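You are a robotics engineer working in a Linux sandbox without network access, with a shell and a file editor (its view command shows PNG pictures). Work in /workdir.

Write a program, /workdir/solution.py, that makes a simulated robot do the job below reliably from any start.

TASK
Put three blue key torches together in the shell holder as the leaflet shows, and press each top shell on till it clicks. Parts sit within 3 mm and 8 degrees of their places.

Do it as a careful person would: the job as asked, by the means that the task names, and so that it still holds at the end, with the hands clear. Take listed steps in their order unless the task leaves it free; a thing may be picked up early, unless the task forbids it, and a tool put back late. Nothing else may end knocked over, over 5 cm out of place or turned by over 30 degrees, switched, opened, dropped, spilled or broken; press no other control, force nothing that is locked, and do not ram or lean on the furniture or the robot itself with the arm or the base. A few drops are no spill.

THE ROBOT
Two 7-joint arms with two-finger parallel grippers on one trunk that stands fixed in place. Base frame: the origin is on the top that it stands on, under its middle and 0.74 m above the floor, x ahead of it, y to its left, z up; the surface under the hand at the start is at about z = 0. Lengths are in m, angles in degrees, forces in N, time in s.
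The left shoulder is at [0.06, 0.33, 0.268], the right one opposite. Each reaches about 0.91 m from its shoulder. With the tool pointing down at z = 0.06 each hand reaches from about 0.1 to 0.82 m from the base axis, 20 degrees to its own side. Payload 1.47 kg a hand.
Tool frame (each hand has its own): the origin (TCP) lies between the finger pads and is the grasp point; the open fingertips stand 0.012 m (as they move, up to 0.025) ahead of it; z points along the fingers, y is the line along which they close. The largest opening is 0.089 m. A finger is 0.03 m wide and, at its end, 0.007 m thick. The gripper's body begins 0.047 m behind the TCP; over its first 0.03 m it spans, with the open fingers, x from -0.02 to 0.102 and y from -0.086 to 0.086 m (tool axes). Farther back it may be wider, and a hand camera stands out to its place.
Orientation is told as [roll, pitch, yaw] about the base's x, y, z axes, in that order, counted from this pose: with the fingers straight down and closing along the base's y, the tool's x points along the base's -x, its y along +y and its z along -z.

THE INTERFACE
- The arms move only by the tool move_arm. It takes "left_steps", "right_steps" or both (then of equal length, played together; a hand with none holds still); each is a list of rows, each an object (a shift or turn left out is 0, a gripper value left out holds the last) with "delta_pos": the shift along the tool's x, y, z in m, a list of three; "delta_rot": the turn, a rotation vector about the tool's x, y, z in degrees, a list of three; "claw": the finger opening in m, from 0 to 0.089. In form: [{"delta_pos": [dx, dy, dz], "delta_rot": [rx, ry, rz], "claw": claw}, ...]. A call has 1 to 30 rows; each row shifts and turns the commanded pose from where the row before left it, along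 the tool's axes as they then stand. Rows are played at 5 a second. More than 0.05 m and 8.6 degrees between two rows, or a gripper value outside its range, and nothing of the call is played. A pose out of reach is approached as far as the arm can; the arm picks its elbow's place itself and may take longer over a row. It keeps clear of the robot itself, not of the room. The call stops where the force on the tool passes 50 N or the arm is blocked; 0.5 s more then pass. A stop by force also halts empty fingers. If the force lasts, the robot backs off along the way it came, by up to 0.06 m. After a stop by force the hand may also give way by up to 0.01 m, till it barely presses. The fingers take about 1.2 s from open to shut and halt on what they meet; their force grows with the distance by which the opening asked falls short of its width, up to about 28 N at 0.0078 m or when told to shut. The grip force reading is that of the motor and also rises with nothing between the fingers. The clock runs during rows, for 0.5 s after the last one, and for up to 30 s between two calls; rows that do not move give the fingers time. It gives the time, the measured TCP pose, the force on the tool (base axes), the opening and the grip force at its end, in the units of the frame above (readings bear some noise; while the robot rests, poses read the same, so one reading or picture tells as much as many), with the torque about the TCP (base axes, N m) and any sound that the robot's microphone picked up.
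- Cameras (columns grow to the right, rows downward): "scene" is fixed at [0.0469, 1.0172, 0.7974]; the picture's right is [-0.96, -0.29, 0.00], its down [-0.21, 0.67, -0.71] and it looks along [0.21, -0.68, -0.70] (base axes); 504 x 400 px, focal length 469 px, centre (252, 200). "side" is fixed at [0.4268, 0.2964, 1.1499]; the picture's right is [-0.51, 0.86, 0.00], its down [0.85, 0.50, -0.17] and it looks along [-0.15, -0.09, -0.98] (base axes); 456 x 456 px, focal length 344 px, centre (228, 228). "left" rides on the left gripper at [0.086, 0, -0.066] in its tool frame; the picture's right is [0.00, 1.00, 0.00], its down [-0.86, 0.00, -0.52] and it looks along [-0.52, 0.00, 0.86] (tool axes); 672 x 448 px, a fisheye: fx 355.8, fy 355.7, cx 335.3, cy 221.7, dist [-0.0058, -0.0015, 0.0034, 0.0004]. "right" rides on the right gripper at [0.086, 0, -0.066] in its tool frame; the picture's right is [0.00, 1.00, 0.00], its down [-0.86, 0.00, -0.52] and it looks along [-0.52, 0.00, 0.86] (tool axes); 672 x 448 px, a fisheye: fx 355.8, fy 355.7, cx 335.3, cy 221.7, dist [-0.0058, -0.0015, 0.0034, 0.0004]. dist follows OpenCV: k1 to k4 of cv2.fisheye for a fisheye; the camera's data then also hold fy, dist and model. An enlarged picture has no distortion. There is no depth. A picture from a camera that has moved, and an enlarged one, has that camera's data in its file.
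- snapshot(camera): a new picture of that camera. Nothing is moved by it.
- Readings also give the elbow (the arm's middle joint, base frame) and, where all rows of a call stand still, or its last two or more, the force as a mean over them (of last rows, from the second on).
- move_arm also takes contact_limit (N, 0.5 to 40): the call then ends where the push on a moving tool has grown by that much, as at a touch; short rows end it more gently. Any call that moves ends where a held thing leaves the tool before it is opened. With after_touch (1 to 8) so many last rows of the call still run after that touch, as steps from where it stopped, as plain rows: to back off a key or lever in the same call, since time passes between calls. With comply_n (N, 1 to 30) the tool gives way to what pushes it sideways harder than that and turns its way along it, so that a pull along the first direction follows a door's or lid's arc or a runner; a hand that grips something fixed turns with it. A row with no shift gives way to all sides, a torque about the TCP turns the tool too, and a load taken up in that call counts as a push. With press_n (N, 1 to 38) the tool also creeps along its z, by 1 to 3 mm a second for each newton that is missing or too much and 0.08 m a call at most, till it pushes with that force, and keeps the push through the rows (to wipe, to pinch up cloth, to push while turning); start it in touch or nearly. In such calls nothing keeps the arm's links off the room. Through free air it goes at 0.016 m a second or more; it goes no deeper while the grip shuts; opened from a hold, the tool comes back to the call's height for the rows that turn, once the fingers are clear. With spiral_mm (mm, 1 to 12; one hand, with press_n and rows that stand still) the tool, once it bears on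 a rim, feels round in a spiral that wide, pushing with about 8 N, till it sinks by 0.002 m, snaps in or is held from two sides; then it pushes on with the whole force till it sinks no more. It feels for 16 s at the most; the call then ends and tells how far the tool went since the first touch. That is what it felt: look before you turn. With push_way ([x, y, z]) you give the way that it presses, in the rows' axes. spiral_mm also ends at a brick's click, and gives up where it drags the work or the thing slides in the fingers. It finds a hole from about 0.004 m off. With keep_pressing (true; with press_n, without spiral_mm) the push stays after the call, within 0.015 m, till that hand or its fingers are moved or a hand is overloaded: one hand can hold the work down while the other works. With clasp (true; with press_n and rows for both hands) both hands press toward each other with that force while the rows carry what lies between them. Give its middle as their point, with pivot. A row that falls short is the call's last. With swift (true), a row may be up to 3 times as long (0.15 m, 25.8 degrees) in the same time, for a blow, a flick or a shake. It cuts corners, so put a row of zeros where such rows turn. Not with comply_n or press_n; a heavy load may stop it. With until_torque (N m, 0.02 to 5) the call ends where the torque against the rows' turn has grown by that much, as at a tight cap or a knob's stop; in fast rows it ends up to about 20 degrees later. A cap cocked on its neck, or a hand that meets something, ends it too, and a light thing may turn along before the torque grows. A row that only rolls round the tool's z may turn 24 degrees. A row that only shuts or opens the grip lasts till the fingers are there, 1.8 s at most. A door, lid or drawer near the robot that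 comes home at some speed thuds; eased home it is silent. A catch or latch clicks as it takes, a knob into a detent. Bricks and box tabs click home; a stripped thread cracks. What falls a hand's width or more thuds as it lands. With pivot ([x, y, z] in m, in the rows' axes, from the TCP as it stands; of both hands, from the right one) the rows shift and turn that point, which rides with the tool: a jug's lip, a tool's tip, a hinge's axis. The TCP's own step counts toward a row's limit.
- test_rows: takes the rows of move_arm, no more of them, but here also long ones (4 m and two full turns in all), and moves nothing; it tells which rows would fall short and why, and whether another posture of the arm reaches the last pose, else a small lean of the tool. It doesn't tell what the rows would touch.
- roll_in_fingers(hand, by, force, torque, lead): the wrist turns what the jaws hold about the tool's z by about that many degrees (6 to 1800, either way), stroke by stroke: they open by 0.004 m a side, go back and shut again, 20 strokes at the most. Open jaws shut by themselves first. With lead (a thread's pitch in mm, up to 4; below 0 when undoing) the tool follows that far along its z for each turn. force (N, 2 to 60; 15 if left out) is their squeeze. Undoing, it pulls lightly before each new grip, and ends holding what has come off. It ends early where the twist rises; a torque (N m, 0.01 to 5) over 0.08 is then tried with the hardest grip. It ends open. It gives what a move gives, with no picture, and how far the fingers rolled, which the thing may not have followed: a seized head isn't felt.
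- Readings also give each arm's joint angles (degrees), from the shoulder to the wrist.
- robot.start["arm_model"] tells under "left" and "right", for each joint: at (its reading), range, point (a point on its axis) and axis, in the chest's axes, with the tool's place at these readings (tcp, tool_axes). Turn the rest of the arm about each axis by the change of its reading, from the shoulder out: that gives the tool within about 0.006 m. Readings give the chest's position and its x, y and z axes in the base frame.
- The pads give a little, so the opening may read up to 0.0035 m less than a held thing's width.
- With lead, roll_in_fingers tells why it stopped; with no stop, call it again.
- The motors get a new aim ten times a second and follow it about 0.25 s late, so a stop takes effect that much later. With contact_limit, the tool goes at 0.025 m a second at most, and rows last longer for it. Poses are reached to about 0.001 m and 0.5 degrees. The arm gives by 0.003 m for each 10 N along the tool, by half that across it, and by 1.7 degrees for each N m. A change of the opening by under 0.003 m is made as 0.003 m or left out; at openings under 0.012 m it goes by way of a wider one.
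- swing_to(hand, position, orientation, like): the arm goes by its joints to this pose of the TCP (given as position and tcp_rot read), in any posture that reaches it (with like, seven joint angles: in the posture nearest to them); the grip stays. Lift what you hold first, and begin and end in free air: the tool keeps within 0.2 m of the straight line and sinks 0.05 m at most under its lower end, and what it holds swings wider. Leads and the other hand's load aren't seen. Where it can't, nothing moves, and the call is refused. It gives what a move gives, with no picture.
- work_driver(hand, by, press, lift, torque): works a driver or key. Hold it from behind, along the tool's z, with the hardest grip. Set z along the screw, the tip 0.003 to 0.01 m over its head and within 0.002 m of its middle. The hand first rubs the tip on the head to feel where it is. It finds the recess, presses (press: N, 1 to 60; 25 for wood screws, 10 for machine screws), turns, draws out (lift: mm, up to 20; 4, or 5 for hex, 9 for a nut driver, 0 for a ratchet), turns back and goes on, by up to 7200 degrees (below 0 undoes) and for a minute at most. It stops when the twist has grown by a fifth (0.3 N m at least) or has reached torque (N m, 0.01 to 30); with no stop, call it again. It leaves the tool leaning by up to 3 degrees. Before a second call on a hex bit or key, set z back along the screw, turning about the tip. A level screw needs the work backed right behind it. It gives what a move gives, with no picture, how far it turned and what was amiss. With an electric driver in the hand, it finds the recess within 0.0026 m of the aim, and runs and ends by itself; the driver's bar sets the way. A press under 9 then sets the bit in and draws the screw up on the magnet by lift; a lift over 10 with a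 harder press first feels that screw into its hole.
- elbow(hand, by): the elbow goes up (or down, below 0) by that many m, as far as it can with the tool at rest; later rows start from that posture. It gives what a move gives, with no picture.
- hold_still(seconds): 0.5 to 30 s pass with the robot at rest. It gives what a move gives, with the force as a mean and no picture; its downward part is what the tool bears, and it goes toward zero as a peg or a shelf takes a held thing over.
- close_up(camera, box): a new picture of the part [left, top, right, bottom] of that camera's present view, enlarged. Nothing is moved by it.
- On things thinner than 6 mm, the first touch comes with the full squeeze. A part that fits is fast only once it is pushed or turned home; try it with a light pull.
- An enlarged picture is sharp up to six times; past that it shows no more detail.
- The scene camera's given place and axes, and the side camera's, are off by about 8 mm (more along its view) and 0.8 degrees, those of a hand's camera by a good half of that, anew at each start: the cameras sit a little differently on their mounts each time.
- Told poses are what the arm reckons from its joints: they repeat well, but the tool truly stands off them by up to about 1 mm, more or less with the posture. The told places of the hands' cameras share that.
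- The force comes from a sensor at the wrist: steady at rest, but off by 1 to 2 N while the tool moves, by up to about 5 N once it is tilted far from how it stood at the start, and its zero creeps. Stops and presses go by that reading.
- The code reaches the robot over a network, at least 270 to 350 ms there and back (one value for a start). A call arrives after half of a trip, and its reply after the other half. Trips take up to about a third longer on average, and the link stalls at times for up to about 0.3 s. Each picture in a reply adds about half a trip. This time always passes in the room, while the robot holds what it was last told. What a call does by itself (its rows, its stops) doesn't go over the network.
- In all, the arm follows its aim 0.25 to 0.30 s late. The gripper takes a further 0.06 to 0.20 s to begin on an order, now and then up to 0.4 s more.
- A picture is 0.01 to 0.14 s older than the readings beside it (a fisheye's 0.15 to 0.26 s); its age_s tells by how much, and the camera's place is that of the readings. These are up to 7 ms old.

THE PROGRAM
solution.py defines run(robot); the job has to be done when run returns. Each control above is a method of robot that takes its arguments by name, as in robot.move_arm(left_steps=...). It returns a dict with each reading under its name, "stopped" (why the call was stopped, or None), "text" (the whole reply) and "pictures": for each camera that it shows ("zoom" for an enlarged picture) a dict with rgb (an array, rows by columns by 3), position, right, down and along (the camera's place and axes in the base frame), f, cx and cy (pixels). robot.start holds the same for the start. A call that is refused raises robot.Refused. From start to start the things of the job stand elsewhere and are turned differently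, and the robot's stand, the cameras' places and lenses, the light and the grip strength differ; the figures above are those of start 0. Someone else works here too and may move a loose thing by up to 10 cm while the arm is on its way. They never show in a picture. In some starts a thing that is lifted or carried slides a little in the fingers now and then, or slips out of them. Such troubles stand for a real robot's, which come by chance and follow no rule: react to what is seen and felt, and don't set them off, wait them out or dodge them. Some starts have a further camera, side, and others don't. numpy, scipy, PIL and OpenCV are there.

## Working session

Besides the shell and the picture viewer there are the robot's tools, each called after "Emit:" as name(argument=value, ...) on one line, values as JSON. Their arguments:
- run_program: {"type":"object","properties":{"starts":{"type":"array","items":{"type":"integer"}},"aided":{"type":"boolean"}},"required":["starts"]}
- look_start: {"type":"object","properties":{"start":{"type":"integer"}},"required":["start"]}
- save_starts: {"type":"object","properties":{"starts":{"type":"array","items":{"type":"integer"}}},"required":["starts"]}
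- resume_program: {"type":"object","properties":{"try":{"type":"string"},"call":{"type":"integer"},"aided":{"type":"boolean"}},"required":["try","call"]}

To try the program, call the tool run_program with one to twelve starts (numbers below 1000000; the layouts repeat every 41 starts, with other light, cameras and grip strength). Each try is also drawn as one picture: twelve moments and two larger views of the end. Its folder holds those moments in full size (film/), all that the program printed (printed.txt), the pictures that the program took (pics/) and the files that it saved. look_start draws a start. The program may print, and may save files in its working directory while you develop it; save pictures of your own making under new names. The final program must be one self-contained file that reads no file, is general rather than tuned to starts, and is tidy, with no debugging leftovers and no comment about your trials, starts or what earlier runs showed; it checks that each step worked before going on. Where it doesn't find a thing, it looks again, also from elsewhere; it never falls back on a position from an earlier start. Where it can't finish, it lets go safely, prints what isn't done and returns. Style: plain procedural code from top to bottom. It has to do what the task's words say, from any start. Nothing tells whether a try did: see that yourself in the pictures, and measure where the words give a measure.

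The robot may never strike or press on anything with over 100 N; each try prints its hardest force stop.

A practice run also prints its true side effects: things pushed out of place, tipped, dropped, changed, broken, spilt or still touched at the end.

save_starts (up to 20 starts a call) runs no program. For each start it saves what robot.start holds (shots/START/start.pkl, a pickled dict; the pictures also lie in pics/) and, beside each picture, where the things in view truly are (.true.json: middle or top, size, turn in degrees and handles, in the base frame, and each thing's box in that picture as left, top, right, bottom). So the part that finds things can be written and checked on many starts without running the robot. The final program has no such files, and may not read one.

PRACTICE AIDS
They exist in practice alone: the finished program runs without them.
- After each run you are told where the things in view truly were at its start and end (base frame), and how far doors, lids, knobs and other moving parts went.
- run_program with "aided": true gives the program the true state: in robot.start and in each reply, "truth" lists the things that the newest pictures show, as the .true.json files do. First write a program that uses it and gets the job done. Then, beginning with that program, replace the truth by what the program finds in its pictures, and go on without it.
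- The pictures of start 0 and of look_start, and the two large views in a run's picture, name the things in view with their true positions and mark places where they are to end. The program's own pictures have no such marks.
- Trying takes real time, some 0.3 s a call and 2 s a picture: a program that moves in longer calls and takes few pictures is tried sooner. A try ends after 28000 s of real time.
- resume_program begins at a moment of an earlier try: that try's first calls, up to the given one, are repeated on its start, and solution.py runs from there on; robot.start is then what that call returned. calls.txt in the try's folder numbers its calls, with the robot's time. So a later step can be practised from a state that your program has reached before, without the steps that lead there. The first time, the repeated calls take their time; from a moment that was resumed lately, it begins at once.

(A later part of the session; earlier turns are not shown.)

```bash
cd /workdir; cat src/00_head.py src/15_models.py src/30_motion.py src/60_grip.py
```

```text
"""Assemble three key torches in the shell holder.

Lengths are in mm and angles in degrees, except at the robot's interface.
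A pose is a 4 x 4 matrix. A torch's frame has x along the lamp's axis towards
the mouth, y towards the finger hole, and z = 0 under its bottom shell.
"""
from functools import lru_cache
from itertools import islice, product

import cv2
import numpy as np
from scipy import ndimage
from scipy.optimize import least_squares
from scipy.spatial import KDTree
from scipy.spatial.transform import Rotation

# ------------------------------------------------------------------ poses


def shift(x=0.0, y=0.0, z=0.0):
    pose = np.eye(4)
    pose[:3, 3] = x, y, z
    return pose


def turn(x=0.0, y=0.0, z=0.0):
    """The pose that turns by this rotation vector."""
    pose = np.eye(4)
    pose[:3, :3] = cv2.Rodrigues(np.radians([x, y, z], dtype=float))[0]
    return pose


def pose_from(six):
    return shift(*six[:3]) @ turn(*six[3:6])


def six_of(pose):
    return np.r_[pose[:3, 3], Rotation.from_matrix(pose[:3, :3]).as_rotvec(degrees=True)]


def inverse(pose):
    return np.linalg.inv(pose)


def apply(pose, points):
    return np.asarray(points, float) @ pose[:3, :3].T + pose[:3, 3]


def yaw_of(pose):
    return np.degrees(np.arctan2(pose[1, 0], pose[0, 0]))


def norm(vectors):
    return np.linalg.norm(vectors, axis=-1)


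def gap_between(a, b):
    """Distance and angle between two poses."""
    six = six_of(inverse(a) @ b)
    return norm(six[:3]), norm(six[3:])




# ------------------------------------------------------------------ the parts, as measured in close pictures

RIM = 16.0
PLATE = 8.0
NEST_PITCH = 80.0
ON_TRAY = 12.7

# Sections of a shell: x, its two sides at the rim and its depth, before its side and back are cut flat.
SECTIONS = np.array([
    (-43.8, -1.0, 4.3, 2.6), (-43.4, -3.6, 6.8, 3.8), (-42.7, -6.2, 9.65, 5.65), (-41.5, -9.0, 12.4, 7.7),
    (-39.5, -12.1, 15.45, 9.9), (-37, -14.65, 18.05, 11.9), (-34, -16.95, 20.3, 13.6), (-31, -18.7, 21.95, 14.75),
    (-28, -20.0, 23.2, 15.65), (-24, -21.2, 24.4, 16.45), (-19, -21.9, 25.2, 17.15), (-13, -22.2, 25.5, 17.45),
    (-7, -21.9, 25.25, 17.3), (-2, -21.15, 24.5, 16.7), (2, -20.1, 23.4, 15.8), (5, -18.8, 22.15, 15.0),
    (8, -17.15, 20.45, 13.9), (11, -15.0, 18.2, 13.2), (13, -14.05, 16.2, 13.5), (15, -14.1, 14.3, 13.65),
    (18, -14.6, 14.6, 14.4), (22, -15.5, 15.5, 15.3), (26, -16.3, 16.3, 16.1), (43.5, -16.35, 16.35, 16.15),
    (44.2, -15.75, 15.75, 15.8)])
FLAT_SIDE = -18.9
OUTLINE = np.vstack([SECTIONS[::-1, [0, 2]], SECTIONS[:, [0, 1]]])
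OUTLINE[:, 1] = 0.55 * np.logaddexp(OUTLINE[:, 1] / 0.55, FLAT_SIDE / 0.55)
HOLE = circle(1) * [13.83, 4.18] + [-15.0, 14.0] - np.outer(2 * circle(1)[:, 0] ** 2 - 1, [0, 0.56])
NOTCH = shift(7.4, 15.26, 12.0) @ turn(z=-38.5)
ALONG_X = turn(y=90)


def inset(line, by):
    along = np.gradient(line, axis=0)
    return line + by * along[:, ::-1] * [-1, 1] / norm(along)[:, None]


def dome(sense):
    """A shell's outside; sense is 1 for the top shell and -1 for the bottom one."""
    x, low, high, depth = SECTIONS.T[:, :, None]
    power = np.interp(x, [8, 18], [0.9, 0.99])
    across, up = circle(1, 32)[:17].T
    y = (high + low + (high - low) * np.sign(across) * np.abs(across) ** power) / 2
    y = 0.55 * np.logaddexp(y / 0.55, FLAT_SIDE / 0.55)
    z = -0.55 * np.logaddexp(-depth * np.abs(up) ** power / 0.55, -16.15 / 0.55)
    return loft(np.stack([x + 0 * y, y, RIM + sense * z], -1), closed=False)


def lip(x, sense):
    return moved(shift(z=RIM) @ ALONG_X, wire(circle(12.42)[:13, ::-1] * [-sense, 1], x, False))


def bottom_shell():
    inner, collar = inset(OUTLINE, 1.57), inset(HOLE, -1.57)
    inner[[1, -2], 0] = 42.6
    pieces = [dome(-1), lip(44.2, -1), lip(42.65, -1)]
    pieces += [wire(part, RIM, False) for part in (inner[1:6], inner[9:24], inner[26:-1])]
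    pieces += [wire(HOLE, RIM), wire(collar, RIM)]
    pieces += [box(x - 1.55, x + 1.55, y, y + 2, 7, 13.05) for x in (-21.03, -3.11) for y in (-13.64, 2.93)]
    pieces += [box(-28.8, -26.84, -9.0, 0.95, 7, 13.05), box(11.77, 13.6, -4, 4, 7, 13.05),
               box(17.26, 19.33, -4.95, 4.95, 7, 14.1), box(-36.4, -34.6, -3, 6.3, 11.7, 15.6)]
    pieces += [box(19.7, 24.3, y, y + 2.94, 11, 14.1) for y in (-12.8, 9.86)]
    pieces += [moved(NOTCH, box(x, x + 3.45, -3.5, -1.65, 0, 3.5)) for x in (-6.45, 3.0)]
    post = lathe([(12, 2.73), (RIM, 2.73), (RIM, 1.07), (18.4, 1.07), (19.2, 0.5)], 10)
    return mesh(pieces + [moved(shift(x, y), post) for x, y in ((15.92, 9.35), (15.92, -9.35), (-34.43, -7.98))])


def top_shell():
    return mesh([dome(1), lip(44.2, 1)])


def cell_module():
    return mesh([box(-18.4, 10.1, -8.8, 3.46, 0, 17.85), box(-18.9, 19.1, 3.46, 5.09, 0, 17.85),
                 box(11.6, 17.6, 5.09, 7.9, 6, 11.85), wire(rectangle(-15, 6.65, -5, 1.45), 17.85),
                 moved(shift(14.6, 0, 9) @ turn(x=-90), lathe([(7.9, 1.8), (9.15, 1.8)], 10))])


def reflector():
    profile = [(-11, 8.75), (-10.19, 9.56), (-8.41, 9.56), (-8.41, 5.66), (-5.88, 5.66), (-3, 8.21), (0.5, 10.35),
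               (4, 11.98), (7.28, 12.86), (7.28, 13.88), (10.75, 13.88), (10.75, 12.53), (-4.9, 3.0)]
    return mesh([moved(ALONG_X, lathe(profile))])


def button():
    rings = [wire(rounded(-2.77, 2.77, -2.02, 2.02, radius), y)[0]
             for y, radius in ((-0.09, 1.76), (4.24, 1.76), (5.12, 1.52), (5.76, 0.88), (6.0, 0.15))]
    return mesh([box(-2.45, 2.45, -5.9, -2.19, 0, 7.55), box(-6.56, 6.56, -2.19, -0.09, 0, 7.55),
                 moved(shift(z=3.78) @ turn(x=-90), loft(rings, caps=True))])


def swivel_ring():
    loop = [(-1.02, 13.1), (-1.02, 14.6), (-0.7, 14.9), (0.7, 14.9), (1.02, 14.6), (1.02, 13.1), (-1.02, 13.1)]
    barrel = [(3.82, 2.62), (6.86, 4.24), (13.96, 4.24), (14.85, 3.35), (14.85, 1.94), (18.81, 1.94),
              (18.81, 3.35), (19.7, 4.24), (22.07, 4.24), (22.96, 3.35)]
    return mesh([moved(shift(-8.2), lathe(loop, 32, False)), moved(ALONG_X, lathe(barrel, 16))])


def holder(nests):
    """The printed outlines on the plate, whose top is z = 0."""
    lines = inset(OUTLINE, 0.08), inset(HOLE, 0.15)
    return mesh([wire(line + [0, k * NEST_PITCH], 0) for k in nests for line in lines])


def finger():
    """A pad and its backing; the origin is at the middle of the tip, and y points away from the other finger."""
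    return mesh([moved(turn(x=90), prism(rounded(-11.87, 11.87, -35.23, -3.57, 2.85), -2.09, 0.04)),
                 moved(turn(x=90), prism(rounded(-12.76, 12.76, -36.24, -2.69, 2.96), -7.08, -2.09))])


def leaflet():
    """The corners of the leaning card and of its foot; its front edge lies along y."""
    return np.array([(x, y, z) for y in (-212, 212) for x, z in ((0, 0), (150, 265), (190, 0))], float)


def holder_body():
    """Points on the plate, and on the pins and blocks that stand round the nests."""
    places = [(-39.5, 19), (-39.5, -15.8), (35.5, 19.3), (35.5, -19.3), (47.5, 13.3), (47.5, -13.3)]
    nest = np.vstack([prism(circle(3, 8) + place, 8, 16)[0] for place in places] + [BLOCK])
    return np.vstack([grid((-99, 62), (-129, 129), (0, 0))] + [nest + [0, k * NEST_PITCH, 0] for k in (-1, 0, 1)])


# For each kind of part, in the leaflet's order: its mesh, its colours, its place in the torch, the directions
# that can point down as it rests (the usual one first), and the turns that leave its shape as it is.
KINDS = {
    'bottom shell': dict(model=bottom_shell(), colours=['blue'], seat=shift(),
                         downs=[(0, 0, -1), (0, 0, 1)], twins=[shift()]),
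    'cell module': dict(model=cell_module(), colours=['pale'], seat=shift(-7.7, -2.5, 7.07),
                        downs=[(0, 0, -1), (0, -1, 0), (-0.12, 1, 0), (0, 0, 1)], twins=[shift()]),
    'reflector': dict(model=reflector(), colours=['pale'], seat=shift(31, 0, RIM),
                      downs=[(-0.25, 0, -1), (1, 0, 0), (-1, 0, 0)], twins=[turn(x=a) for a in range(0, 360, 30)]),
    'button': dict(model=button(), colours=['pink'], seat=NOTCH @ shift(0, 1.44, 0.1),
                   downs=[(0, 0, -1), (0, -1, 0), (0, 1, 0), (1, 0.45, 0)], twins=[shift(), shift(z=7.55) @ turn(y=180)]),
    'swivel ring': dict(model=swivel_ring(), colours=['tray', 'pale'], seat=shift(-60.2, 1.65, RIM),
                        downs=[(-0.107, 0, -1)], twins=[shift(), turn(x=180)]),
    'top shell': dict(model=top_shell(), colours=['blue'], seat=shift(),
                      downs=[(0, 0, -1), (0, 0, 1)], twins=[shift()]),
}
HOLDER = holder((-1, 0, 1))
NEST = holder((0,))
BLOCK = grid((-86, -74), (-5, 8), (0, 15))
HOLDER_BODY = holder_body()
TRAY = np.vstack([grid((-31, 77), (-29, 29), (0, 4)), grid((40, 72), (-15, 15), (15, 15))])




# ------------------------------------------------------------------ moving an arm

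DOWN = np.diag([-1.0, 1.0, -1.0, 1.0])
WRIST = (0, 0, -247)
WIDEST = 88.9
FELL_SHORT = 'fell short'


def hand_pose(x, y, z, yaw, pitch=0.0):
    return shift(x, y, z) @ turn(z=yaw) @ turn(y=pitch) @ DOWN


def note(arm, reply):
    """Keep the readings of a reply, and return why its call was stopped."""
    hand = arm['hand']
    angles = Rotation.from_euler('xyz', reply[hand + '_tcp_rot'], degrees=True).as_rotvec(degrees=True)
    arm['pose'] = shift(*np.multiply(reply[hand + '_position'], 1000)) @ turn(*angles) @ DOWN
    arm['gap'] = 1000 * reply[hand + '_finger_gap']
    arm['force'] = np.array(reply.get(hand + '_mean force', reply[hand + '_contact_force']))
    arm['joints'] = reply[hand + '_joint angles']
    arm['text'] = reply.get('text', '')
    return reply.get('stopped')


def polar(arm, pose):
    """A tool pose as the wrist's radius and bearing from the shoulder, the height, the twist and two angles of lean.

    The twist runs from 0 to 360, and the wrist can't pass from one end to the other.
    """
    x, y, _ = apply(pose, WRIST) - arm['shoulder']
    bearing = np.degrees(np.arctan2(y, x))
    axis = np.cross([0, 0, -1], pose[:3, 2])
    lean = axis * np.degrees(np.arctan2(norm(axis), -pose[2, 2])) / (norm(axis) + 1e-12)
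    yaw = yaw_of(turn(*-lean) @ pose @ DOWN)
    return np.r_[np.hypot(x, y), bearing, pose[2, 3], (yaw - bearing) % 360, apply(turn(z=-yaw), lean)[:2]]


def unpolar(arm, radius, bearing, height, twist, roll=0.0, pitch=0.0):
    attitude = turn(z=twist) @ turn(roll, pitch) @ DOWN
    x, y, _ = apply(attitude, WRIST)
    return shift(*arm['shoulder'][:2]) @ turn(z=bearing) @ shift(radius - x, -y, height) @ attitude


def path(arm, goals, step=40.0, start=None):
    """Poses round the shoulder through the goals, near enough to each other to be rows."""
    a = polar(arm, arm['pose'] if start is None else start)
    if start is None:
        a[3] += 360 * np.round((180 + arm['side'] * arm['joints'][6] - a[3]) / 360)
    poses = []
    for goal in goals:
        b = polar(arm, goal)
        d = b - a
        length = 10 * norm(np.diff([unpolar(arm, *(a + d * k / 10))[:3, 3] for k in range(11)], axis=0)).max()
        count = int(max(length / step, (abs(d[1] + d[3]) + norm(d[4:])) / 7.6) + 0.999) or 1
        poses += [unpolar(arm, *(a + d * (k + 1) / count)) for k in range(count)]
        a = b
    return poses


def rows_through(start, poses):
    steps = [six_of(inverse(a) @ b) for a, b in zip([start] + poses, poses)]
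    return [{'delta_pos': (s[:3] / 1000).tolist(), 'delta_rot': s[3:].tolist()} for s in steps]


def play(arm, rows, **options):
    stopped = note(arm, arm['robot'].move_arm(**{arm['hand'] + '_steps': rows}, **options))
    if stopped:
        arm['aim'] = arm['pose']
    return stopped


def move(arm, goals, step=40.0, claw=None, **options):
    """Go through the goals, and return what stopped the hand, if anything.

    Of a small miss at the end, the next move makes up half, as the rest is scatter.
    """
    while goals:
        poses = path(arm, goals, step)
        poses, goals = poses[:30], poses[30:]
        rows = rows_through(arm['aim'], poses)
        if claw is not None:
            rows[0]['claw'] = claw / 1000
        stopped = play(arm, rows, **options)
        miss = six_of(inverse(poses[-1]) @ arm['pose'])
        if not stopped and ('out of reach' in arm['text'] and norm(miss) > 2 or norm(miss) > 8):
            stopped = FELL_SHORT
        arm['aim'] = arm['pose'] if stopped or np.abs(miss).max() > 1.5 else poses[-1] @ pose_from(miss / 2)
        if stopped:
            return stopped
    return None


def set_fingers(arm, claw):
    return play(arm, [{'claw': claw / 1000}, {}])


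def raised(pose, by):
    return shift(z=by) @ pose


def at_height(pose, height):
    return raised(pose, height - pose[2, 3])


def tip_ahead(gap):
    """How far the fingertips stand ahead of the TCP at this opening."""
    return np.sqrt(55 ** 2 - (gap / 2 - 9) ** 2) - 29.8


# ------------------------------------------------------------------ choosing a grip

# Where the fingertips' middle is on a part, the tool's yaws, and the part's width there. With these
# grips the fingers keep clear of the torch as the part is put in; the first yaw gives the better view.
SEAT_GRIPS = {
    'bottom shell': (-13, 3.3, 7, (0, 180), 44.4),
    'cell module': (-6, -1.85, 10.5, (0, 180), 13.9),
    'reflector': (9, 0, -1.3, (0, 180), 27.8),
    'button': (-14, 0.05, 2.0, (180, 0), 11.9),
    'swivel ring': (-8.2, 0, -4, (0, 180), 29.8),
    'top shell': (-13, 3.3, RIM + 0.3, (0, 180), 44.4),
}
# Grips that only serve to lay a part down anew: a point between the pads, the part's axis along which
# they close, its width there and a price.
OTHER_GRIPS = {
    'bottom shell': [((-13, 3.3, 11), 1, 44.4, 0), ((33, 0, 11), 1, 32.7, 1)],
    'cell module': [((-4, -1.85, 9), 1, 13.9, 0), ((-2, 2, 9), 0, 32, 0.5), ((-4, -1, 8.9), 2, 17.85, 0)],
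    'reflector': [((9, 0, 0), 1, 27.8, 0), ((0, 0, 0), 0, 21.7, 1)],
    'button': [((0, 0.05, 3.8), 1, 11.9, 0), ((0, -1.1, 3.8), 0, 13.1, 1), ((0, 0, 3.8), 2, 7.55, 0)],
    'swivel ring': [((-8.2, 0, 0), 1, 29.8, 0)],
    'top shell': [((-13, 3.3, 21), 1, 44.4, 0), ((33, 0, 21), 1, 32.7, 1)],
}
# Upright with the middle of the pads or an end of them, or leaning with their lower corner: lean, offset, price.
STANCES = [(0, 0, 0), (0, 10, 0.7), (0, -10, 0.7)] + [(lean * sign, -11 * sign, lean / 20)
                                                      for lean in (12, 24, 36, 48, 58) for sign in (1, -1)]


def seat_grips(kind):
    """The ring lies aslant on the table, so it has a grip that leans as much."""
    x, y, z, yaws, width = SEAT_GRIPS[kind]
    return [dict(pose=shift(x, y, z) @ turn(y=lean) @ hand_pose(0, 0, tip_ahead(width), yaw), width=width, span=width,
                 play=2.2, price=0.8 * (kind == 'button' and yaw != yaws[0]) + lean / 20)
            for yaw in yaws for lean in (0, 6)[:1 + (kind == 'swivel ring')]]


def quarter_turns(kind, pose):
    """How far a part at this pose is tipped from its usual way of lying."""
    usual = KINDS[kind]['downs'][0]
    return np.degrees(np.arccos(np.clip(-pose[2, :3] @ usual / norm(usual), -1, 1))) / 90


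def lowest(tool, gap):
    """The height of the fingertips, or that of the hand's body less a margin."""
    points = hand_points(gap)
    return (apply(tool, points)[:, 2] - 6 * (points[:, 2] < -20)).min()


def release_for(kind, grip, width):
    """The tool's pose that puts down a part in this grip as low and as near to its usual lie as can be, and its lie."""
    options = []
    for down in KINDS[kind]['downs']:
        rest = lying(kind, down)
        for tilt in (0, 10, -10, 20, -20) + (40, -40, 60, -60) * kind.endswith('shell'):
            tool = grounded(kind, turn(*tilt * (rest @ grip)[:3, 1]) @ rest) @ grip
            drop = max(0.3 - lowest(tool, width), 0)
            options.append(dict(release=raised(tool, drop), rest=rest,
                                price=5 * quarter_turns(kind, rest) + abs(tilt) / 15 + drop / 3))
    return min(options, key=lambda option: option['price'])


def span_of(kind, pose, tool, width):
    """How wide the fingers must be to come down on both sides of a part at this pose."""
    part, fingers = apply(pose, KINDS[kind]['model']['cloud']), apply(tool, hand_points(width))
    along = np.cross(tool[:3, 1], [0, 0, 1])
    reach = fingers[fingers[:, 2] < max(part[:, 2].max(), fingers[:, 2].min()) + 3] @ along
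    between = part[(part @ along > reach.min() - 2) & (part @ along < reach.max() + 2)]
    return np.max(2 * np.abs((between - tool[:3, 3]) @ tool[:3, 1]), initial=width)


def other_grips(kind, pose, skews=(0,)):
    """Grips for a part that lies at this pose, each with the way to put it down again.

    A grip that begins askew turns the part as the fingers close; the reflector's thin rim tends to turn the wrong way.
    """
    grips, floor = [], apply(pose, KINDS[kind]['model']['points'])[:, 2].min()
    for twin in KINDS[kind]['twins'][:1 if quarter_turns(kind, pose) < 0.2 else None]:
        for point, axis, width, price in OTHER_GRIPS[kind]:
            across, middle = (pose @ twin)[:3, axis], apply(pose @ twin, point)
            frame = turn(z=np.degrees(np.arctan2(-across[0], across[1])))
            frame = shift(*middle) @ frame @ turn(x=np.degrees(np.arcsin(np.clip(across[2], -1, 1))))
            for half, (lean, offset, extra) in product((0, 180) * bool(abs(across[2]) < 0.72), STANCES):
                tips = frame @ shift(z=-2 - 4 * np.cos(np.radians(lean))) @ turn(z=half) @ turn(y=lean) @ shift(offset)
                square = tips @ DOWN @ shift(z=-tip_ahead(width))
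                sunk = max(floor + 0.3 - lowest(square, width), 0)
                way = release_for(kind, inverse(pose @ twin) @ raised(square, sunk), width)
                for skew in skews * bool(sunk < 7):
                    tool = shift(*middle) @ turn(z=skew) @ shift(*-middle) @ raised(square, sunk)
                    awry = 4 * abs(across[2]) + abs(skew) / (3 if (kind, axis) == ('reflector', 1) else 15)
                    grips.append(dict(way, pose=inverse(pose) @ tool, width=width, span=span_of(kind, pose, tool, width),
                                      play=5 - sunk, price=way['price'] + price + extra + awry))
    return sorted((grip for grip in grips if grip['span'] < WIDEST - 12), key=lambda grip: grip['price'])


def obstacles(world, but):
    """Points all over the holder, the tray and every part but this one."""
    clouds = [apply(thing['pose'], KINDS[thing['kind']]['model']['cloud']) for thing in world['things'] if thing is not but]
    return np.vstack(clouds + [apply(world['holder'], HOLDER_BODY)] + [apply(tray, TRAY) for tray in world['trays']])


def around(points, place):
    """Those of the points that a hand at this place could meet."""
    return points[norm(points[:, :2] - place[:2]) < 150]


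def posture_price(world, arm, tool, gap):
    """How awkward this pose of the tool is for the arm; infinite where it can't take it."""
    above = drawn_back(tool, 50)
    if not (in_reach(arm, tool, 3) and in_reach(arm, above, 3)):
        return np.inf
    sight = np.linspace((above @ arm['eye'])[:3, 3], tool[:3, 3], 12)
    room = room_left(world, np.vstack([sight] + [apply(drawn_back(tool, z), hand_points(gap)) for z in (0, 17, 34, 50)]))
    failures = sum(max(gap_between(at_height(pose, tool[2, 3]), tool)) < 10 for pose in arm['failed'])
    price = max(0, 20 - room) / 5 + 3 * (room < 4) + (not in_reach(arm, tool, 12)) + 0.5 * arm['parked'] + 4 * failures
    return np.inf if room < 1 or failures > 1 else price


def ways_to_take(world, thing, grips):
    """The arms, grips and openings with which the part can be taken as it lies, the cheapest first."""
    near = around(obstacles(world, thing), thing['pose'][:3, 3])
    ways = []
    for grip in grips:
        tool = thing['pose'] @ grip['pose']
        sunk = max(points_of(thing)[:, 2].min() + 0.3 - lowest(tool, grip['width']), 0)
        arms = [arm for arm in world['arms'] if in_reach(arm, tool) and sunk <= max(grip['play'], 0.1)]
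        options = [(np.inf, 0, 0)]
        for lift, slack in product((0, 2, 4), (12, 6, 3)):
            extra = lift + 12 / slack - 1
            if arms and lift <= max(grip['play'], 0) and extra < min(options)[0]:
                pose, gap = raised(tool, sunk + lift), grip['span'] + slack
                room = clearance(near, pose, grip['width'], gap)
                tight = max(4 - room, 0) / 2 + max(14 - room_left(world, apply(pose, hand_points(gap))), 0) * gap / 40
                options += [(extra + tight + 4 * (room < 1), lift, slack)] * bool(room > -1)
        price, lift, slack = min(options)
        pose, gap = raised(tool, sunk + lift), grip['span'] + slack
        ways += [dict(grip, arm=arm, gap=gap, pose=inverse(thing['pose']) @ pose,
                      price=grip['price'] + price + posture_price(world, arm, pose, gap)) for arm in arms if price < np.inf]
    return sorted((way for way in ways if way['price'] < np.inf), key=lambda way: way['price'])


def allowed(world, thing, way):
    """Whether the arm can come in to this grip. Where that is in doubt, the robot is asked."""
    arm, tool = way['arm'], thing['pose'] @ way['pose']
    if posture_price(world, arm, tool, way['gap']) < 0.6:
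        return True
    make_way(world, arm)
    above = clear_above(arm, tool, way['gap'])
    poses = path(arm, route(world, arm, above, CARRY, way['gap']) or [above])
    poses = poses[::-(len(poses) // 21 + 1)][::-1] + [drawn_back(tool, height) for height in (30, 24, 19, 14, 9, 5, 0)]
    rows = rows_through(arm['aim'], poses)
    rows[0]['claw'] = way['gap'] / 1000
    text = arm['robot'].test_rows(**{arm['hand'] + '_steps': rows})['text']
    trace('   asked', arm['hand'], polar(arm, tool), way['width'], way['gap'], way['price'], text[:160])
    return 'fall short' not in text or ('another posture' in text and 'body' not in text)


def direct_way(world, thing, seat):
    """The best way to take the part so that the same grip serves at its seat, or None."""
    grips = seat_grips(thing['kind']) if quarter_turns(thing['kind'], thing['pose']) < 0.2 else []
    ways = [dict(way, price=way['price'] + posture_price(world, way['arm'], seat @ way['pose'], way['gap']))
            for way in ways_to_take(world, thing, grips)]
    return min((way for way in ways if way['price'] < 6), key=lambda way: way['price'], default=None)


def stop_for(world, thing, way, seats):
    """A free place to lay the part that is held in this way, from where it can go on towards the seats; or None."""
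    kind, tipped = thing['kind'], quarter_turns(thing['kind'], way['rest'])
    spots = np.stack(np.meshgrid(np.arange(130, 500, 20.0), np.arange(-300, 700, 20.0), [0]), -1).reshape(-1, 1, 3)
    others = dict(world, things=[other for other in world['things'] if other is not thing])
    cloud = obstacles(world, thing)
    room = np.minimum(KDTree(cloud[:, :2]).query(spots[:, 0, :2])[0], room_left(world, spots) - 70)
    spots = spots[room > size_of(KINDS[kind]['model']) + 20, 0]
    spots = spots[np.argsort(sum(norm(spots - pose[:3, 3]) for pose in [thing['pose']] + seats))]
    righting = [grip for grip in other_grips(kind, way['rest']) if quarter_turns(kind, grip['rest']) < tipped - 0.3
                ][:6] if tipped > 0.2 else []
    for spot, yaw in product(spots[::3], (0, 45, -45, 90, -90, 135, -135, 180)):
        place = shift(*spot) @ turn(z=yaw_of(world['holder']) + yaw)
        tool, laid = place @ way['release'], dict(kind=kind, pose=place @ way['rest'])
        if (posture_price(world, way['arm'], tool, way['gap']) < 1
                and clearance(around(cloud, spot), tool, way['width'], way['gap']) > 3):
            onward = [next(iter(ways_to_take(others, laid, righting)), None) if righting else direct_way(others, laid, seat)
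                      for seat in seats]
            if all(step and step['price'] < (righting[0]['price'] if righting else 0) + 1.6 for step in onward):
                return place
    return None
```

```bash
cd /workdir; cat src/40_look.py src/50_find.py; cat dev/log.py dev/first.py dev/drop.py dev/one.py
```

```text
# ------------------------------------------------------------------ taking pictures


def camera_pose(picture):
    pose = shift(*np.multiply(picture['position'], 1000))
    axes = np.stack([picture['right'], picture['down'], picture['along']], 1)
    pose[:3, :3] = Rotation.from_matrix(axes).as_matrix()
    return pose


def lens_of(picture):
    lens = dict(f=picture['f'], centre=np.array([picture['cx'], picture['cy']]) - 0.5,
                size=np.array(np.shape(picture['rgb'])[1::-1]))
    if picture.get('model') == 'fisheye':
        lens['dist'] = np.array(picture['dist'])
    return lens


def finger_pose(gap, yaw):
    return turn(z=yaw) @ shift(0, gap / 2, tip_ahead(gap))


def finger_screens(gap):
    """Triangles, in the tool's frame, that hide what the fingers hide."""
    sections = [(0.6, 16.3, 7.6), (-8, 16.3, 9), (-45, 16.5, 17), (-75, 24, 45)]
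    points, faces, _ = loft([wire(rectangle(-x, x, -0.3, y), z)[0] for z, x, y in sections], caps=True)
    return np.vstack([apply(finger_pose(gap, yaw), points)[faces] for yaw in (0, 180)])


def outlook(arm, tool):
    """Where the camera is, and what the fingers hide, with the tool at this pose."""
    return dict(arm=arm, tool=tool, pose=tool @ arm['eye'],
                screens=apply(inverse(arm['eye']), finger_screens(arm['gap'])))


def screened(view, things):
    """The same view, knowing what these things hide."""
    models = [(inverse(view['pose']) @ thing['pose'], KINDS[thing['kind']]['model']) for thing in things]
    return dict(view, screens=np.vstack([view['screens']] + [apply(p, m['points'])[m['faces']] for p, m in models]))


def view_from(arm, picture):
    image = cv2.GaussianBlur(np.asarray(picture['rgb'], np.float32), (0, 0), 0.6 if 'dist' in picture else 1.0)
    noise = np.median(norm(image[::3, 2::3] - image[::3, :-2:3])) / 2
    return dict(outlook(arm, arm['pose']), **lens_of(picture), image=image, faint=1.0 + 2 * noise)


def wide_view(arm):
    return view_from(arm, arm['robot'].snapshot(camera=arm['hand'])['pictures'][arm['hand']])


def close_view(arm, points, margin=4.0):
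    """An enlarged picture that holds these points of the base frame."""
    seen = apply(inverse(arm['pose'] @ arm['eye']), points)
    spots = pixels(arm['lens'], seen)
    room = margin * arm['lens']['f'] / norm(seen).min()
    middle = np.clip((spots.min(0) + spots.max(0)) / 2, 20, arm['lens']['size'] - 20)
    half = max(np.ptp(spots, axis=0).max() / 2 + room, 30)
    box = np.r_[np.maximum(middle - half, 0), np.minimum(middle + half, arm['lens']['size'])]
    reply = arm['robot'].close_up(camera=arm['hand'], box=[int(edge) for edge in box])
    return view_from(arm, reply['pictures']['zoom'])


def new_arm(robot, hand):
    side = 1 if hand == 'left' else -1
    arm = dict(robot=robot, hand=hand, side=side, parked=False, load=np.zeros((0, 3)), failed=[],
               shoulder=np.array([60.0, 330.0 * side, 268.0]))
    note(arm, robot.start)
    picture = robot.snapshot(camera=hand)['pictures'][hand]
    arm['eye'] = inverse(arm['pose']) @ camera_pose(picture)
    arm['lens'] = lens_of(picture)
    arm['aim'] = arm['pose']
    return arm


# ------------------------------------------------------------------ finding things

TABLE_MIDDLE = np.array([340.0, 100.0, 6.0])
ON_MAT = (5, 5, 0.7, 1, 1, 10)
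PERCHED = (5, 5, 2, 5, 5, 10)
FREE = (8, 8, 8, 2, 2, 3)
ANYHOW = (5, 5, 5, 15, 15, 15)
AREAS = {'blue': (900, 7000), 'pink': (25, 500), 'pale': (90, 2500), 'tray': (9000, 24000)}
# Where the hand stands to look over the table: the wrist's radius, its bearing outward and the tool's pitch.
STATIONS = [(215, -10, 20), (235, 45, 15), (215, -55, 20), (340, 35, 35), (340, -40, 35), (240, 100, 12)]


def colours(top):
    """Masks of the mat, the holder's plate and the parts' colours, told by their tint against the mat's."""
    logs = np.log(top['image'] + 8)
    red, blue, light = logs[..., 0] - logs[..., 1], logs[..., 2] - logs[..., 1], logs[..., 1]
    green = top['shown'] & (red < -0.25) & (blue < 0.03)
    if green.any():
        red, blue, light = (values - np.median(values[green]) for values in (red, blue, light))
    lit = top['shown'] & (light > -0.75)
    masks = dict(mat=lit & (np.abs(red) < 0.17) & (np.abs(blue) < 0.06), pink=lit & (red > 0.4) & (blue > 0.12),
                 blue=lit & (blue - 0.25 * red > 0.05) & (red < 0.42), board=top['shown'] & (red < 0.24) & (blue < -0.04),
                 plate=(np.abs(red - 0.25) < 0.12) & (np.abs(blue - 0.13) < 0.045) & (light < 0.27))
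    masks['pale'] = masks['tray'] = lit & (red > 0.24) & ~masks['blue'] & ~masks['pink']
    return masks


def stray_mask(top, colour):
    """Where this colour shows on the mat or on the holder."""
    masks = colours(top)
    return (masks[colour] | masks['board'] & (colour == 'pale')) & ~masks['plate']


def cover(top, points, grow):
    """The mask of what these points enclose in the picture, grown by some pixels."""
    mask = np.zeros(top['shown'].shape, np.uint8)
    spots = np.rint(pixels(top, apply(inverse(top['pose']), points))).astype(np.int32)
    cv2.fillConvexPoly(mask, cv2.convexHull(spots), 1)
    return cv2.dilate(mask, np.ones((2 * grow + 1,) * 2, np.uint8)) > 0


def points_of(thing):
    return apply(thing['pose'], KINDS[thing['kind']]['model']['points'])


def parts_in(world, nest):
    return {thing['kind']: thing for thing in world['things'] if thing.get('nest') == nest}


def neighbours(world, thing):
    return [other for other in world['things'] if other is not thing and norm((other['pose'] - thing['pose'])[:3, 3]) < 70]


def nest_pose(world, nest):
    return world['holder'] @ shift(0, (nest - 1) * NEST_PITCH)


def floor_under(world, point):
    x, y, _ = apply(inverse(world['holder']), point)
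    return PLATE if -98 < x < 61 and abs(y) < 128 else 0.0


def patches(top, mask, colour, least, most):
    """The patches of a mask whose areas lie between these bounds."""
    labels, _ = ndimage.label(ndimage.binary_closing(mask, iterations=2))
    found = [top['ground'][region][labels[region] == k + 1] for k, region in enumerate(ndimage.find_objects(labels))]
    return [dict(colour=colour, middle=patch.mean(0), points=patch) for patch in found
            if least < len(patch) * 1.25 ** 2 < most and np.ptp(patch, axis=0).max() < 2.2 * np.sqrt(most)]


def blobs(world, view, colour, strays):
    """Patches of a colour that nothing known accounts for. Strays are looked for on the holder and on other parts too."""
    top = overhead(view, np.r_[view['pose'][:2, 3], 8.0], 440, 1.25)
    things = [thing for thing in world['things'] if thing['kind'] != 'swivel ring' or world['trays']]
    known = [apply(world['leaflet'], leaflet())]
    known += [wire(circle(radii[0] + 6.5) + place, np.tile([0, 200], 12))[0] for place, _, radii in POSTS]
    trays = [apply(tray, TRAY) for tray in world['trays']]
    everything = known + trays + [apply(world['holder'], HOLDER_BODY)] + [points_of(thing) for thing in things]
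    free = ~np.any([cover(top, points, 3) for points in everything], 0)
    least, most = AREAS[colour]
    if not strays:
        return patches(top, colours(top)[colour] & free, colour, least, most)
    known += [points_of(thing) for thing in things if KINDS[thing['kind']]['colours'][-1] == colour
              or (colour == 'pale' and thing['kind'] == 'top shell')]
    if colour == 'pale':
        known += trays + [apply(nest_pose(world, nest), BLOCK) for nest in range(3)]
    mask = stray_mask(top, colour) & ~np.any([cover(top, points, 3) for points in known], 0)
    solid = ndimage.binary_opening(mask, iterations=1 if colour == 'pink' else 3)
    return patches(top, solid | mask & free, colour, 120 if colour == 'pale' else least / 2, most)


def grounded(kind, pose):
    """This pose of a part, shifted so that it touches the table with its middle over the origin."""
    model = KINDS[kind]['model']
    return shift(*-apply(pose, middle_of(model))[:2], -apply(pose, model['points'])[:, 2].min()) @ pose


def lying(kind, down):
    """The pose of a part that lies at the origin with this direction of its own pointing down."""
    axis = np.cross(down, [0, 0, -1]) + [1e-9, 0, 0]
    return grounded(kind, turn(*axis / norm(axis) * np.degrees(np.arctan2(norm(axis), -down[2]))))


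def overlap(a, b):
    """Whether two finds take up the same room."""
    hulls = [cv2.convexHull(points_of(thing)[:, :2].astype(np.float32)) for thing in (a, b)]
    share = cv2.intersectConvexConvex(*hulls)[0] / min(cv2.contourArea(hull) for hull in hulls)
    return share > (0.15 if a['kind'] == b['kind'] else 0.5)


def identify(world, arm, blob, strays):
    """Enlarge a patch and add the parts that it turns out to be. Strays are kinds that may lie on any side."""
    view = close_view(arm, np.vstack([blob['points'] - [0, 0, 8], blob['points'] + [0, 0, 12]]), 12)
    extent = norm(blob['points'] - blob['middle']).max()
    on_tray, floor, results = blob['colour'] == 'tray', floor_under(world, blob['middle']), []
    for kind, part in KINDS.items():
        if blob['colour'] == part['colours'][0] or (blob['colour'] in part['colours'] and kind in strays):
            reach = 8 + abs(extent - size_of(part['model'])) * 0.8
            for down in part['downs'][:None if kind in strays else 1]:
                guess = shift(*blob['middle'][:2], floor) @ (shift(z=ON_TRAY) if on_tray else lying(kind, down))
                fits = locate(part['model'], view, guess, reach, 180, ON_MAT, 8 if on_tray else 3)
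                results += [(found, kind, pose) for pose, found in fits]
    trace('identify', blob['colour'], blob['middle'][:2], [(k[:4], round(f, 2)) for f, k, p in results])
    for found, kind, pose in sorted(results, key=lambda result: (result[1] == 'top shell') - result[0]):
        thing = dict(kind=kind, pose=pose)
        if (found > (0.6 if strays else 0.42) and share_in_sight(view, points_of(thing)) > 0.85
                and not any(overlap(thing, other) for other in world['things'])):
            world['things'].append(thing)
            trace('  found', kind, six_of(pose), yaw_of(pose), round(found, 2))
            if on_tray and count_of(world, kind) == 3:
                world['trays'] = [ring['pose'] @ shift(z=-ON_TRAY) for ring in world['things'] if ring['kind'] == kind]
            if not on_tray or world['trays']:
                return


def count_of(world, kind):
    return sum(thing['kind'] == kind for thing in world['things'])


def missing(world):
    return [kind for kind in KINDS if count_of(world, kind) < 3]


def study(world, arm, strays):
    """Find the parts under the hand's camera. Returns the patches of missing parts' colours that stay unexplained."""
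    view = wide_view(arm)
    camera = view['pose'][:3, 3]
    tried = []
    while True:
        wanted = {KINDS[kind]['colours'][-1 if world['trays'] else 0] for kind in missing(world)}
        near = [blob for colour in sorted(wanted) for blob in blobs(world, view, colour, strays)
                if norm((blob['middle'] - camera)[:2]) < 0.8 * camera[2]]
        fresh = [blob for blob in near if all(norm(blob['middle'] - middle) > 6 for middle in tried)]
        if not fresh:
            return near
        blob = min(fresh, key=lambda b: norm(b['middle'] - camera))
        tried.append(blob['middle'])
        identify(world, arm, blob, missing(world) if strays else [])


def survey(world, strays):
    """Look over the table from one place after another, till all parts are known."""
    for offset, arm, (radius, bearing, pitch) in product((0, 1), world['arms'], STATIONS):
        goal = unpolar(arm, radius + 60 * offset, (bearing + 20 * offset) * arm['side'], HIGH, 180 + 50 * offset, 0, pitch)
        if missing(world) and goal[1, 3] > -480:
            travel(world, arm, goal, WIDEST)
            study(world, arm, strays)


def slants(kind):
    """Directions all round a part, leaving out those that its shape makes alike."""
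    k = np.arange(40) + 0.5
    up, angle = 1 - k / 20, 2.39996 * k
    around = np.c_[np.sqrt(1 - up ** 2) * np.cos(angle), np.sqrt(1 - up ** 2) * np.sin(angle), up]
    chosen = [np.divide(down, norm(down)) for down in KINDS[kind]['downs']]
    twins = np.array(KINDS[kind]['twins'])[:, :3, :3]
    for down in around[np.argsort(up)]:
        if (twins @ down @ np.transpose(chosen)).max() < np.cos(np.radians(20)):
            chosen.append(down)
    return chosen


def confirm(model, above, aside, pose):
    """Fit a part in the view from above and then in the one from aside, which tells its height."""
    pose, found = refine(model, [above], pose, ANYHOW)
    ray = apply(pose, middle_of(model)) - above['pose'][:3, 3]
    seen, found_too = best_fit(model, [aside], [shift(*ray * rise / ray[2]) @ pose for rise in (0, 4, -4, 8, -8)], PERCHED)
    sight = apply(seen, middle_of(model)) - aside['pose'][:3, 3]
    share = np.linalg.lstsq(np.c_[ray, -sight], (aside['pose'] - above['pose'])[:3, 3], rcond=None)[0][0]
    trace('   confirm', six_of(pose), found, found_too, 'rise', ray[2] * (share - 1), 'turned', gap_between(pose, seen)[1])
    return shift(*ray * (share - 1)) @ pose, (found + found_too) / 2 - max(gap_between(pose, seen)[1] - 5, 0) / 50


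def hunt(world, arm, kind, place, reach, twist):
    """Search by shape round this place for a part that may lie on anything, at any slant."""
    model, views = KINDS[kind]['model'], []
    middle, half = np.r_[place[:2], 18.0], reach + size_of(model)
    for pitch in (0, 31):
        travel(world, arm, lookout(world, arm, middle, 150 + half, twist, pitch), WIDEST)
        views.append(close_view(arm, wire(circle(half + 10), 0)[0] + middle))
    aside, above = views
    top = overhead(wide_view(arm), middle, 250, 1.25)
    tinted = ndimage.binary_dilation(stray_mask(top, KINDS[kind]['colours'][-1]), iterations=2).astype(np.float32)
    known = [thing['pose'] for thing in world['things'] if thing['kind'] == kind]
    for downs in (KINDS[kind]['downs'], slants(kind)):
        rough = [refine(model, [above], pose, ANYHOW, (2, 1, 0.5, 0.3), None, 250) for down, height in product(downs, (4, 20))
                 for pose in search(model, above, shift(*middle[:2], height) @ lying(kind, down), reach, 180, 2 + reach // 15)]
        poses = []
        for pose, _ in sorted(rough, key=lambda result: -result[1]):
            tint = lookup(tinted, pixels(top, apply(inverse(top['pose']) @ pose, model['cloud']))[None]).mean()
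            if (tint > 0.6 and all(norm((other - pose)[:2, 3]) > 6 for other in known)
                    and all(sum(gap_between(other, pose)) > 5 for other in poses)):
                poses.append(pose)
        fits = [confirm(model, above, aside, pose) for pose in poses[:5]]
        fits = [(pose, found) for pose, found in fits if -5 < apply(pose, model['points'])[:, 2].min() < 36]
        pose, found = max(fits, key=lambda result: result[1], default=(None, 0))
        trace('hunt', kind, middle, reach, [round(f, 2) for _, f in fits], pose is not None and six_of(pose))
        if found > 0.5:
            world['things'].append(dict(kind=kind, pose=pose, perched=True))
            return


def seek(world, arm, kind, place, radius):
    """Look for a missing part round this place from several sides, and then all over the table.

    On a torch or on the tray, its colour may not tell it.
    """
    known = count_of(world, kind)
    hides = [nest_pose(world, nest) @ shift(-10) for nest in range(3) if parts_in(world, nest)]
    hides = [pose[:3, 3] for pose in hides + [tray @ shift(23) for tray in world['trays']]]
    hides = sorted((hide for hide in hides if norm(hide - place) < radius), key=lambda hide: norm(hide - place))
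    for twist in (180, 100, 260):
        travel(world, arm, lookout(world, arm, place, 280, twist, 31), WIDEST)
        odd = [blob for blob in study(world, arm, True) if blob['colour'] == KINDS[kind]['colours'][-1]]
        odd = [(blob['middle'], 20) for blob in sorted(odd, key=lambda blob: -len(blob['points']))[:2]]
        for middle, reach in odd + [(hide, 45) for hide in hides] * (twist == 100):
            if count_of(world, kind) == known:
                hunt(world, arm, kind, middle, reach, twist)
        if count_of(world, kind) > known:
            return
    survey(world, True)


def find_again(world, arm, thing):
    world['things'] = [other for other in world['things'] if other is not thing]
    seek(world, arm, thing['kind'], thing['pose'][:3, 3] * [1, 1, 0], 110)


def find_holder(views):
    """The holder's pose and the share of its edges found, in the view that shows it best."""
    results = [(None, 0.0)]
    for view in views:
        top = overhead(view, np.r_[view['pose'][:2, 3], PLATE], 440, 2.5)
        labels, count = ndimage.label(ndimage.binary_fill_holes(colours(top)['blue']))
        for k in np.flatnonzero(np.bincount(labels.ravel())[1:] * 2.5 ** 2 > 14000):
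            middle = top['ground'][labels == k + 1].mean(0)
            results += locate(HOLDER, view, shift(*middle), 70, 180, FREE, 2)
    return max(results, key=lambda result: result[1])


def find_leaflet(views):
    """The leaflet stands where no view shows the mat, with mat before it and beside it."""
    tops = [overhead(view, TABLE_MIDDLE, 720, 3.0) for view in views]
    mat = np.any([colours(top)['mat'] for top in tops], 0)
    signs = np.where(mat, -1, np.any([top['shown'] for top in tops], 0)).astype(np.float32)
    offsets = np.stack(np.meshgrid(np.arange(-90, 91) * 3.0, np.arange(90, -91, -1) * 3.0, [0]), -1)[:, :, 0]
    results = []
    for yaw in np.arange(-24, 25, 1.5):
        x, y, _ = np.moveaxis(apply(turn(z=-yaw), offsets), -1, 0)
        inside = (x > 0) & (x < 60) & (np.abs(y) < 212)
        around = (x > -30) & (x < 60) & (np.abs(y) < 242) & ~inside
        scores = cv2.filter2D(signs, -1, (inside / inside.sum() - around / around.sum()).astype(np.float32))
        x, y, _ = tops[0]['ground'].reshape(-1, 3)[scores.argmax()]
        results.append((scores.max(), shift(x, y) @ turn(z=yaw)))
    return max(results, key=lambda result: result[0])[1]


def settle_camera(world, arm, sights):
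    """Place the camera on the hand, and the holder on the table, so that they agree with all sights.

    A sight is the tool's pose (None for the pads), points of a model, and where the camera saw them.
    """
    def misses(values):
        eye, plate = arm['eye'] @ pose_from(values[:6]), world['holder'] @ pose_from(values[6:])
        errors = [values / [80, 80, 80, 10, 10, 10, 200, 200, 200, 5, 5, 50], [(plate[2, 3] - PLATE) / 3]]
        for tool, points, seen in sights:
            if tool is None:
                errors.append(3 * (apply(inverse(eye), points) - seen).mean(0))
            else:
                now = apply(inverse(tool @ eye) @ plate, points)
                errors.append((now / norm(now)[:, None] - seen / norm(seen)[:, None]).ravel() * 200 / len(seen) ** 0.5)
        return np.concatenate(errors)

    result = least_squares(misses, np.zeros(12))
    trace('calibrated', arm['hand'], result.x, np.sqrt(2 * result.cost / max(len(sights), 1)))
    arm['eye'] = arm['eye'] @ pose_from(result.x[:6])
    world['holder'] = world['holder'] @ pose_from(result.x[6:])


def calibrate(world, arm):
    """Find how the camera truly sits on the hand, from views of the holder from several sides and of the pads."""
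    sights, points = [], HOLDER['points'][::8]
    for twist, pitch, nest in ((180, 31, 0), (250, 0, 1), (290, 31, -1), (180, 0, -1), (110, 0, 1), (70, 31, 0)):
        target = apply(world['holder'], [0, nest * NEST_PITCH, 0])
        travel(world, arm, lookout(world, arm, target, 200, twist, pitch), WIDEST)
        view = close_view(arm, apply(world['holder'], HOLDER['points']), 15)
        pose, found = locate(HOLDER, view, world['holder'], 30, 4, FREE, 1)[0]
        trace('sight', arm['hand'], twist, six_of(pose), round(found, 2))
        if found > 0.5:
            sights.append((arm['pose'], points, apply(inverse(view['pose']) @ pose, points)))
    settle_camera(world, arm, sights)
    set_fingers(arm, 45)
    points = np.vstack([apply(finger_pose(arm['gap'], yaw), finger()['points']) for yaw in (0, 180)])
    view = close_view(arm, apply(arm['pose'], points))
    views = [dict(view, screens=view['screens'][:0], yaw=yaw) for yaw in (0, 180)]
    values, found = fit(finger(), views, lambda v, one: inverse(arm['eye']) @ shift(*v[:3])
                        @ finger_pose(arm['gap'] + v[3], one['yaw']), np.zeros(4), [2, 2, 2, 0.5], (1, 0.5, 0.25, 0.15))
    trace('pads', values, found)
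    if found > 0.35:
        sights.append((None, points, apply(inverse(arm['eye']), points + values[:3])))
        settle_camera(world, arm, sights)
    return len(sights) >= 5


def first_views(world):
    """Views over the table, as many as it takes to find the holder; none if it isn't found."""
    views = []
    for offset, arm in product((0, 1), world['arms']):
        for radius, bearing in ((205, -50), (205, -10), (255, 30)):
            travel(world, arm, unpolar(arm, radius + 60 * offset, (bearing + 20 * offset) * arm['side'], HIGH, 180, 0, 31))
            views.append(wide_view(arm))
        world['holder'], found = find_holder(views[-3:])
        trace('holder', found)
        if found > 0.45:
            return views
    return []


def take_stock(world):
    """Find the holder, the leaflet and the parts. Returns whether the work can begin."""
    for arm in world['arms']:
        move(arm, [at_height(arm['pose'], HIGH + 10)], claw=WIDEST)
    views = first_views(world)
    if not views:
        return False
    world['leaflet'] = find_leaflet(views)
    for arm in world['arms'][::-1]:
        if not calibrate(world, arm):
            calibrate(world, arm)
    for view in views:
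        view['pose'] = view['tool'] @ view['arm']['eye']
    world['leaflet'] = find_leaflet(views)
    trace('holder', six_of(world['holder']), 'leaflet', six_of(world['leaflet']))
    survey(world, False)
    save_world(world)
    return True

import pickle, time, base64
np.set_printoptions(suppress=True, linewidth=200, precision=2)
LOG = open('log.txt', 'w')
SHOTS = []
CALLS = [0]
BEGUN = time.time()
LIMIT = [1800]
TRUTH = [None]
def trace(*a):
    LOG.write(' '.join(str(round(float(x), 2)) if isinstance(x, (float, np.floating)) else str(x).replace('np.float64', '') for x in a) + '\n'); LOG.flush()
log = trace
_view_from = view_from
def view_from(arm, picture):
    view = _view_from(arm, picture)
    SHOTS.append(dict(hand=arm['hand'], pose=arm['pose'], eye=arm['eye'], gap=arm['gap'], f=picture['f'], position=np.array(picture['position']), truth=TRUTH[0]))
    pickle.dump(SHOTS, open('meta.pkl', 'wb'))
    LOG.write('[%d] ' % (len(SHOTS) - 1))
    return view
class Counted:
    def __init__(self, robot): self.robot = robot; self.start = robot.start; self.Refused = robot.Refused
    def __getattr__(self, name):
        def call(**k):
            CALLS[0] += 1
            if time.time() - BEGUN > LIMIT[0]: raise TimeoutError
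            reply = getattr(self.robot, name)(**k)
            if isinstance(reply, dict) and reply.get('truth'): TRUTH[0] = reply['truth']
            return reply
        return call
def save_world(world, name=None):
    strip = lambda a: {k: v for k, v in a.items() if k != 'robot'}
    pickle.dump(dict(world, arms=[strip(a) for a in world['arms']]), open(name or 'world_%d.pkl' % CALLS[0], 'wb'))
    if not name: trace('=== saved at call', CALLS[0], 'cpu', time.process_time())
def resumed(robot):
    CALLS[0] = RESUME_CALL
    world = pickle.loads(base64.b64decode(RESUME_WORLD))
    robot = Counted(robot)
    for arm in world['arms']: arm['robot'] = robot
    return world

_note = note
def note(arm, reply):
    stopped = _note(arm, reply)
    extra = [l[:150] for l in arm['text'].split('\n') if any(w in l for w in ('reach', 'short', 'clear', 'blocked', 'spiral', 'felt', 'sank'))]
    if VERBOSE[0] and (stopped or extra): trace('      >>', stopped, extra)
    return stopped
VERBOSE = [True]

_run = run
def run(robot):
    try:
        if 'RESUME_CALL' in globals():
            world = resumed(robot)
            assemble(world)
            finish(world)
        else:
            _run(Counted(robot))
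    except TimeoutError:
        print('DEV TIME LIMIT')

DROP_RATE = 0.4
RNG = np.random.default_rng(int(time.time() * 1000) % 100000)
_play = play
def play(arm, rows, **options):
    if len(arm['load']) and len(rows) >= 5 and not options and arm['pose'][2, 3] > 45 and all('claw' not in r for r in rows) \
            and norm(np.sum([r['delta_pos'][:2] for r in rows], 0)) > 0.06 and RNG.random() < DROP_RATE:
        k = int(RNG.integers(max(len(rows) // 3 - 3, 0), len(rows) - 1))
        gap = arm['gap']
        rows = [dict(r) for r in rows[:k + 4]]
        rows[k]['claw'] = (gap + 14) / 1000
        _play(arm, rows)
        _play(arm, [{'claw': max(gap - 8, 0) / 1000}, {}])
        arm['aim'] = arm['pose']
        trace('  FORCED DROP', arm['pose'][:3, 3])
        return 'dropped'
    return _play(arm, rows, **options)
_find_again = find_again
def find_again(world, arm, thing):
    _find_again(world, arm, thing)
    trace('  TRUE', [(np.round(np.array(t.get('centre', t.get('middle', [0]))) * 1000).tolist(), t.get('yaw'), t.get('tilt')) for t in TRUTH[0] or [] if thing['kind'].split()[0] in t['name']])

def run(robot):
    world = resumed(robot)
    for k in range(STEPS):
        kind = next(kind for kind in KINDS if nests_lacking(world, kind))
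        advance(world, kind)
```

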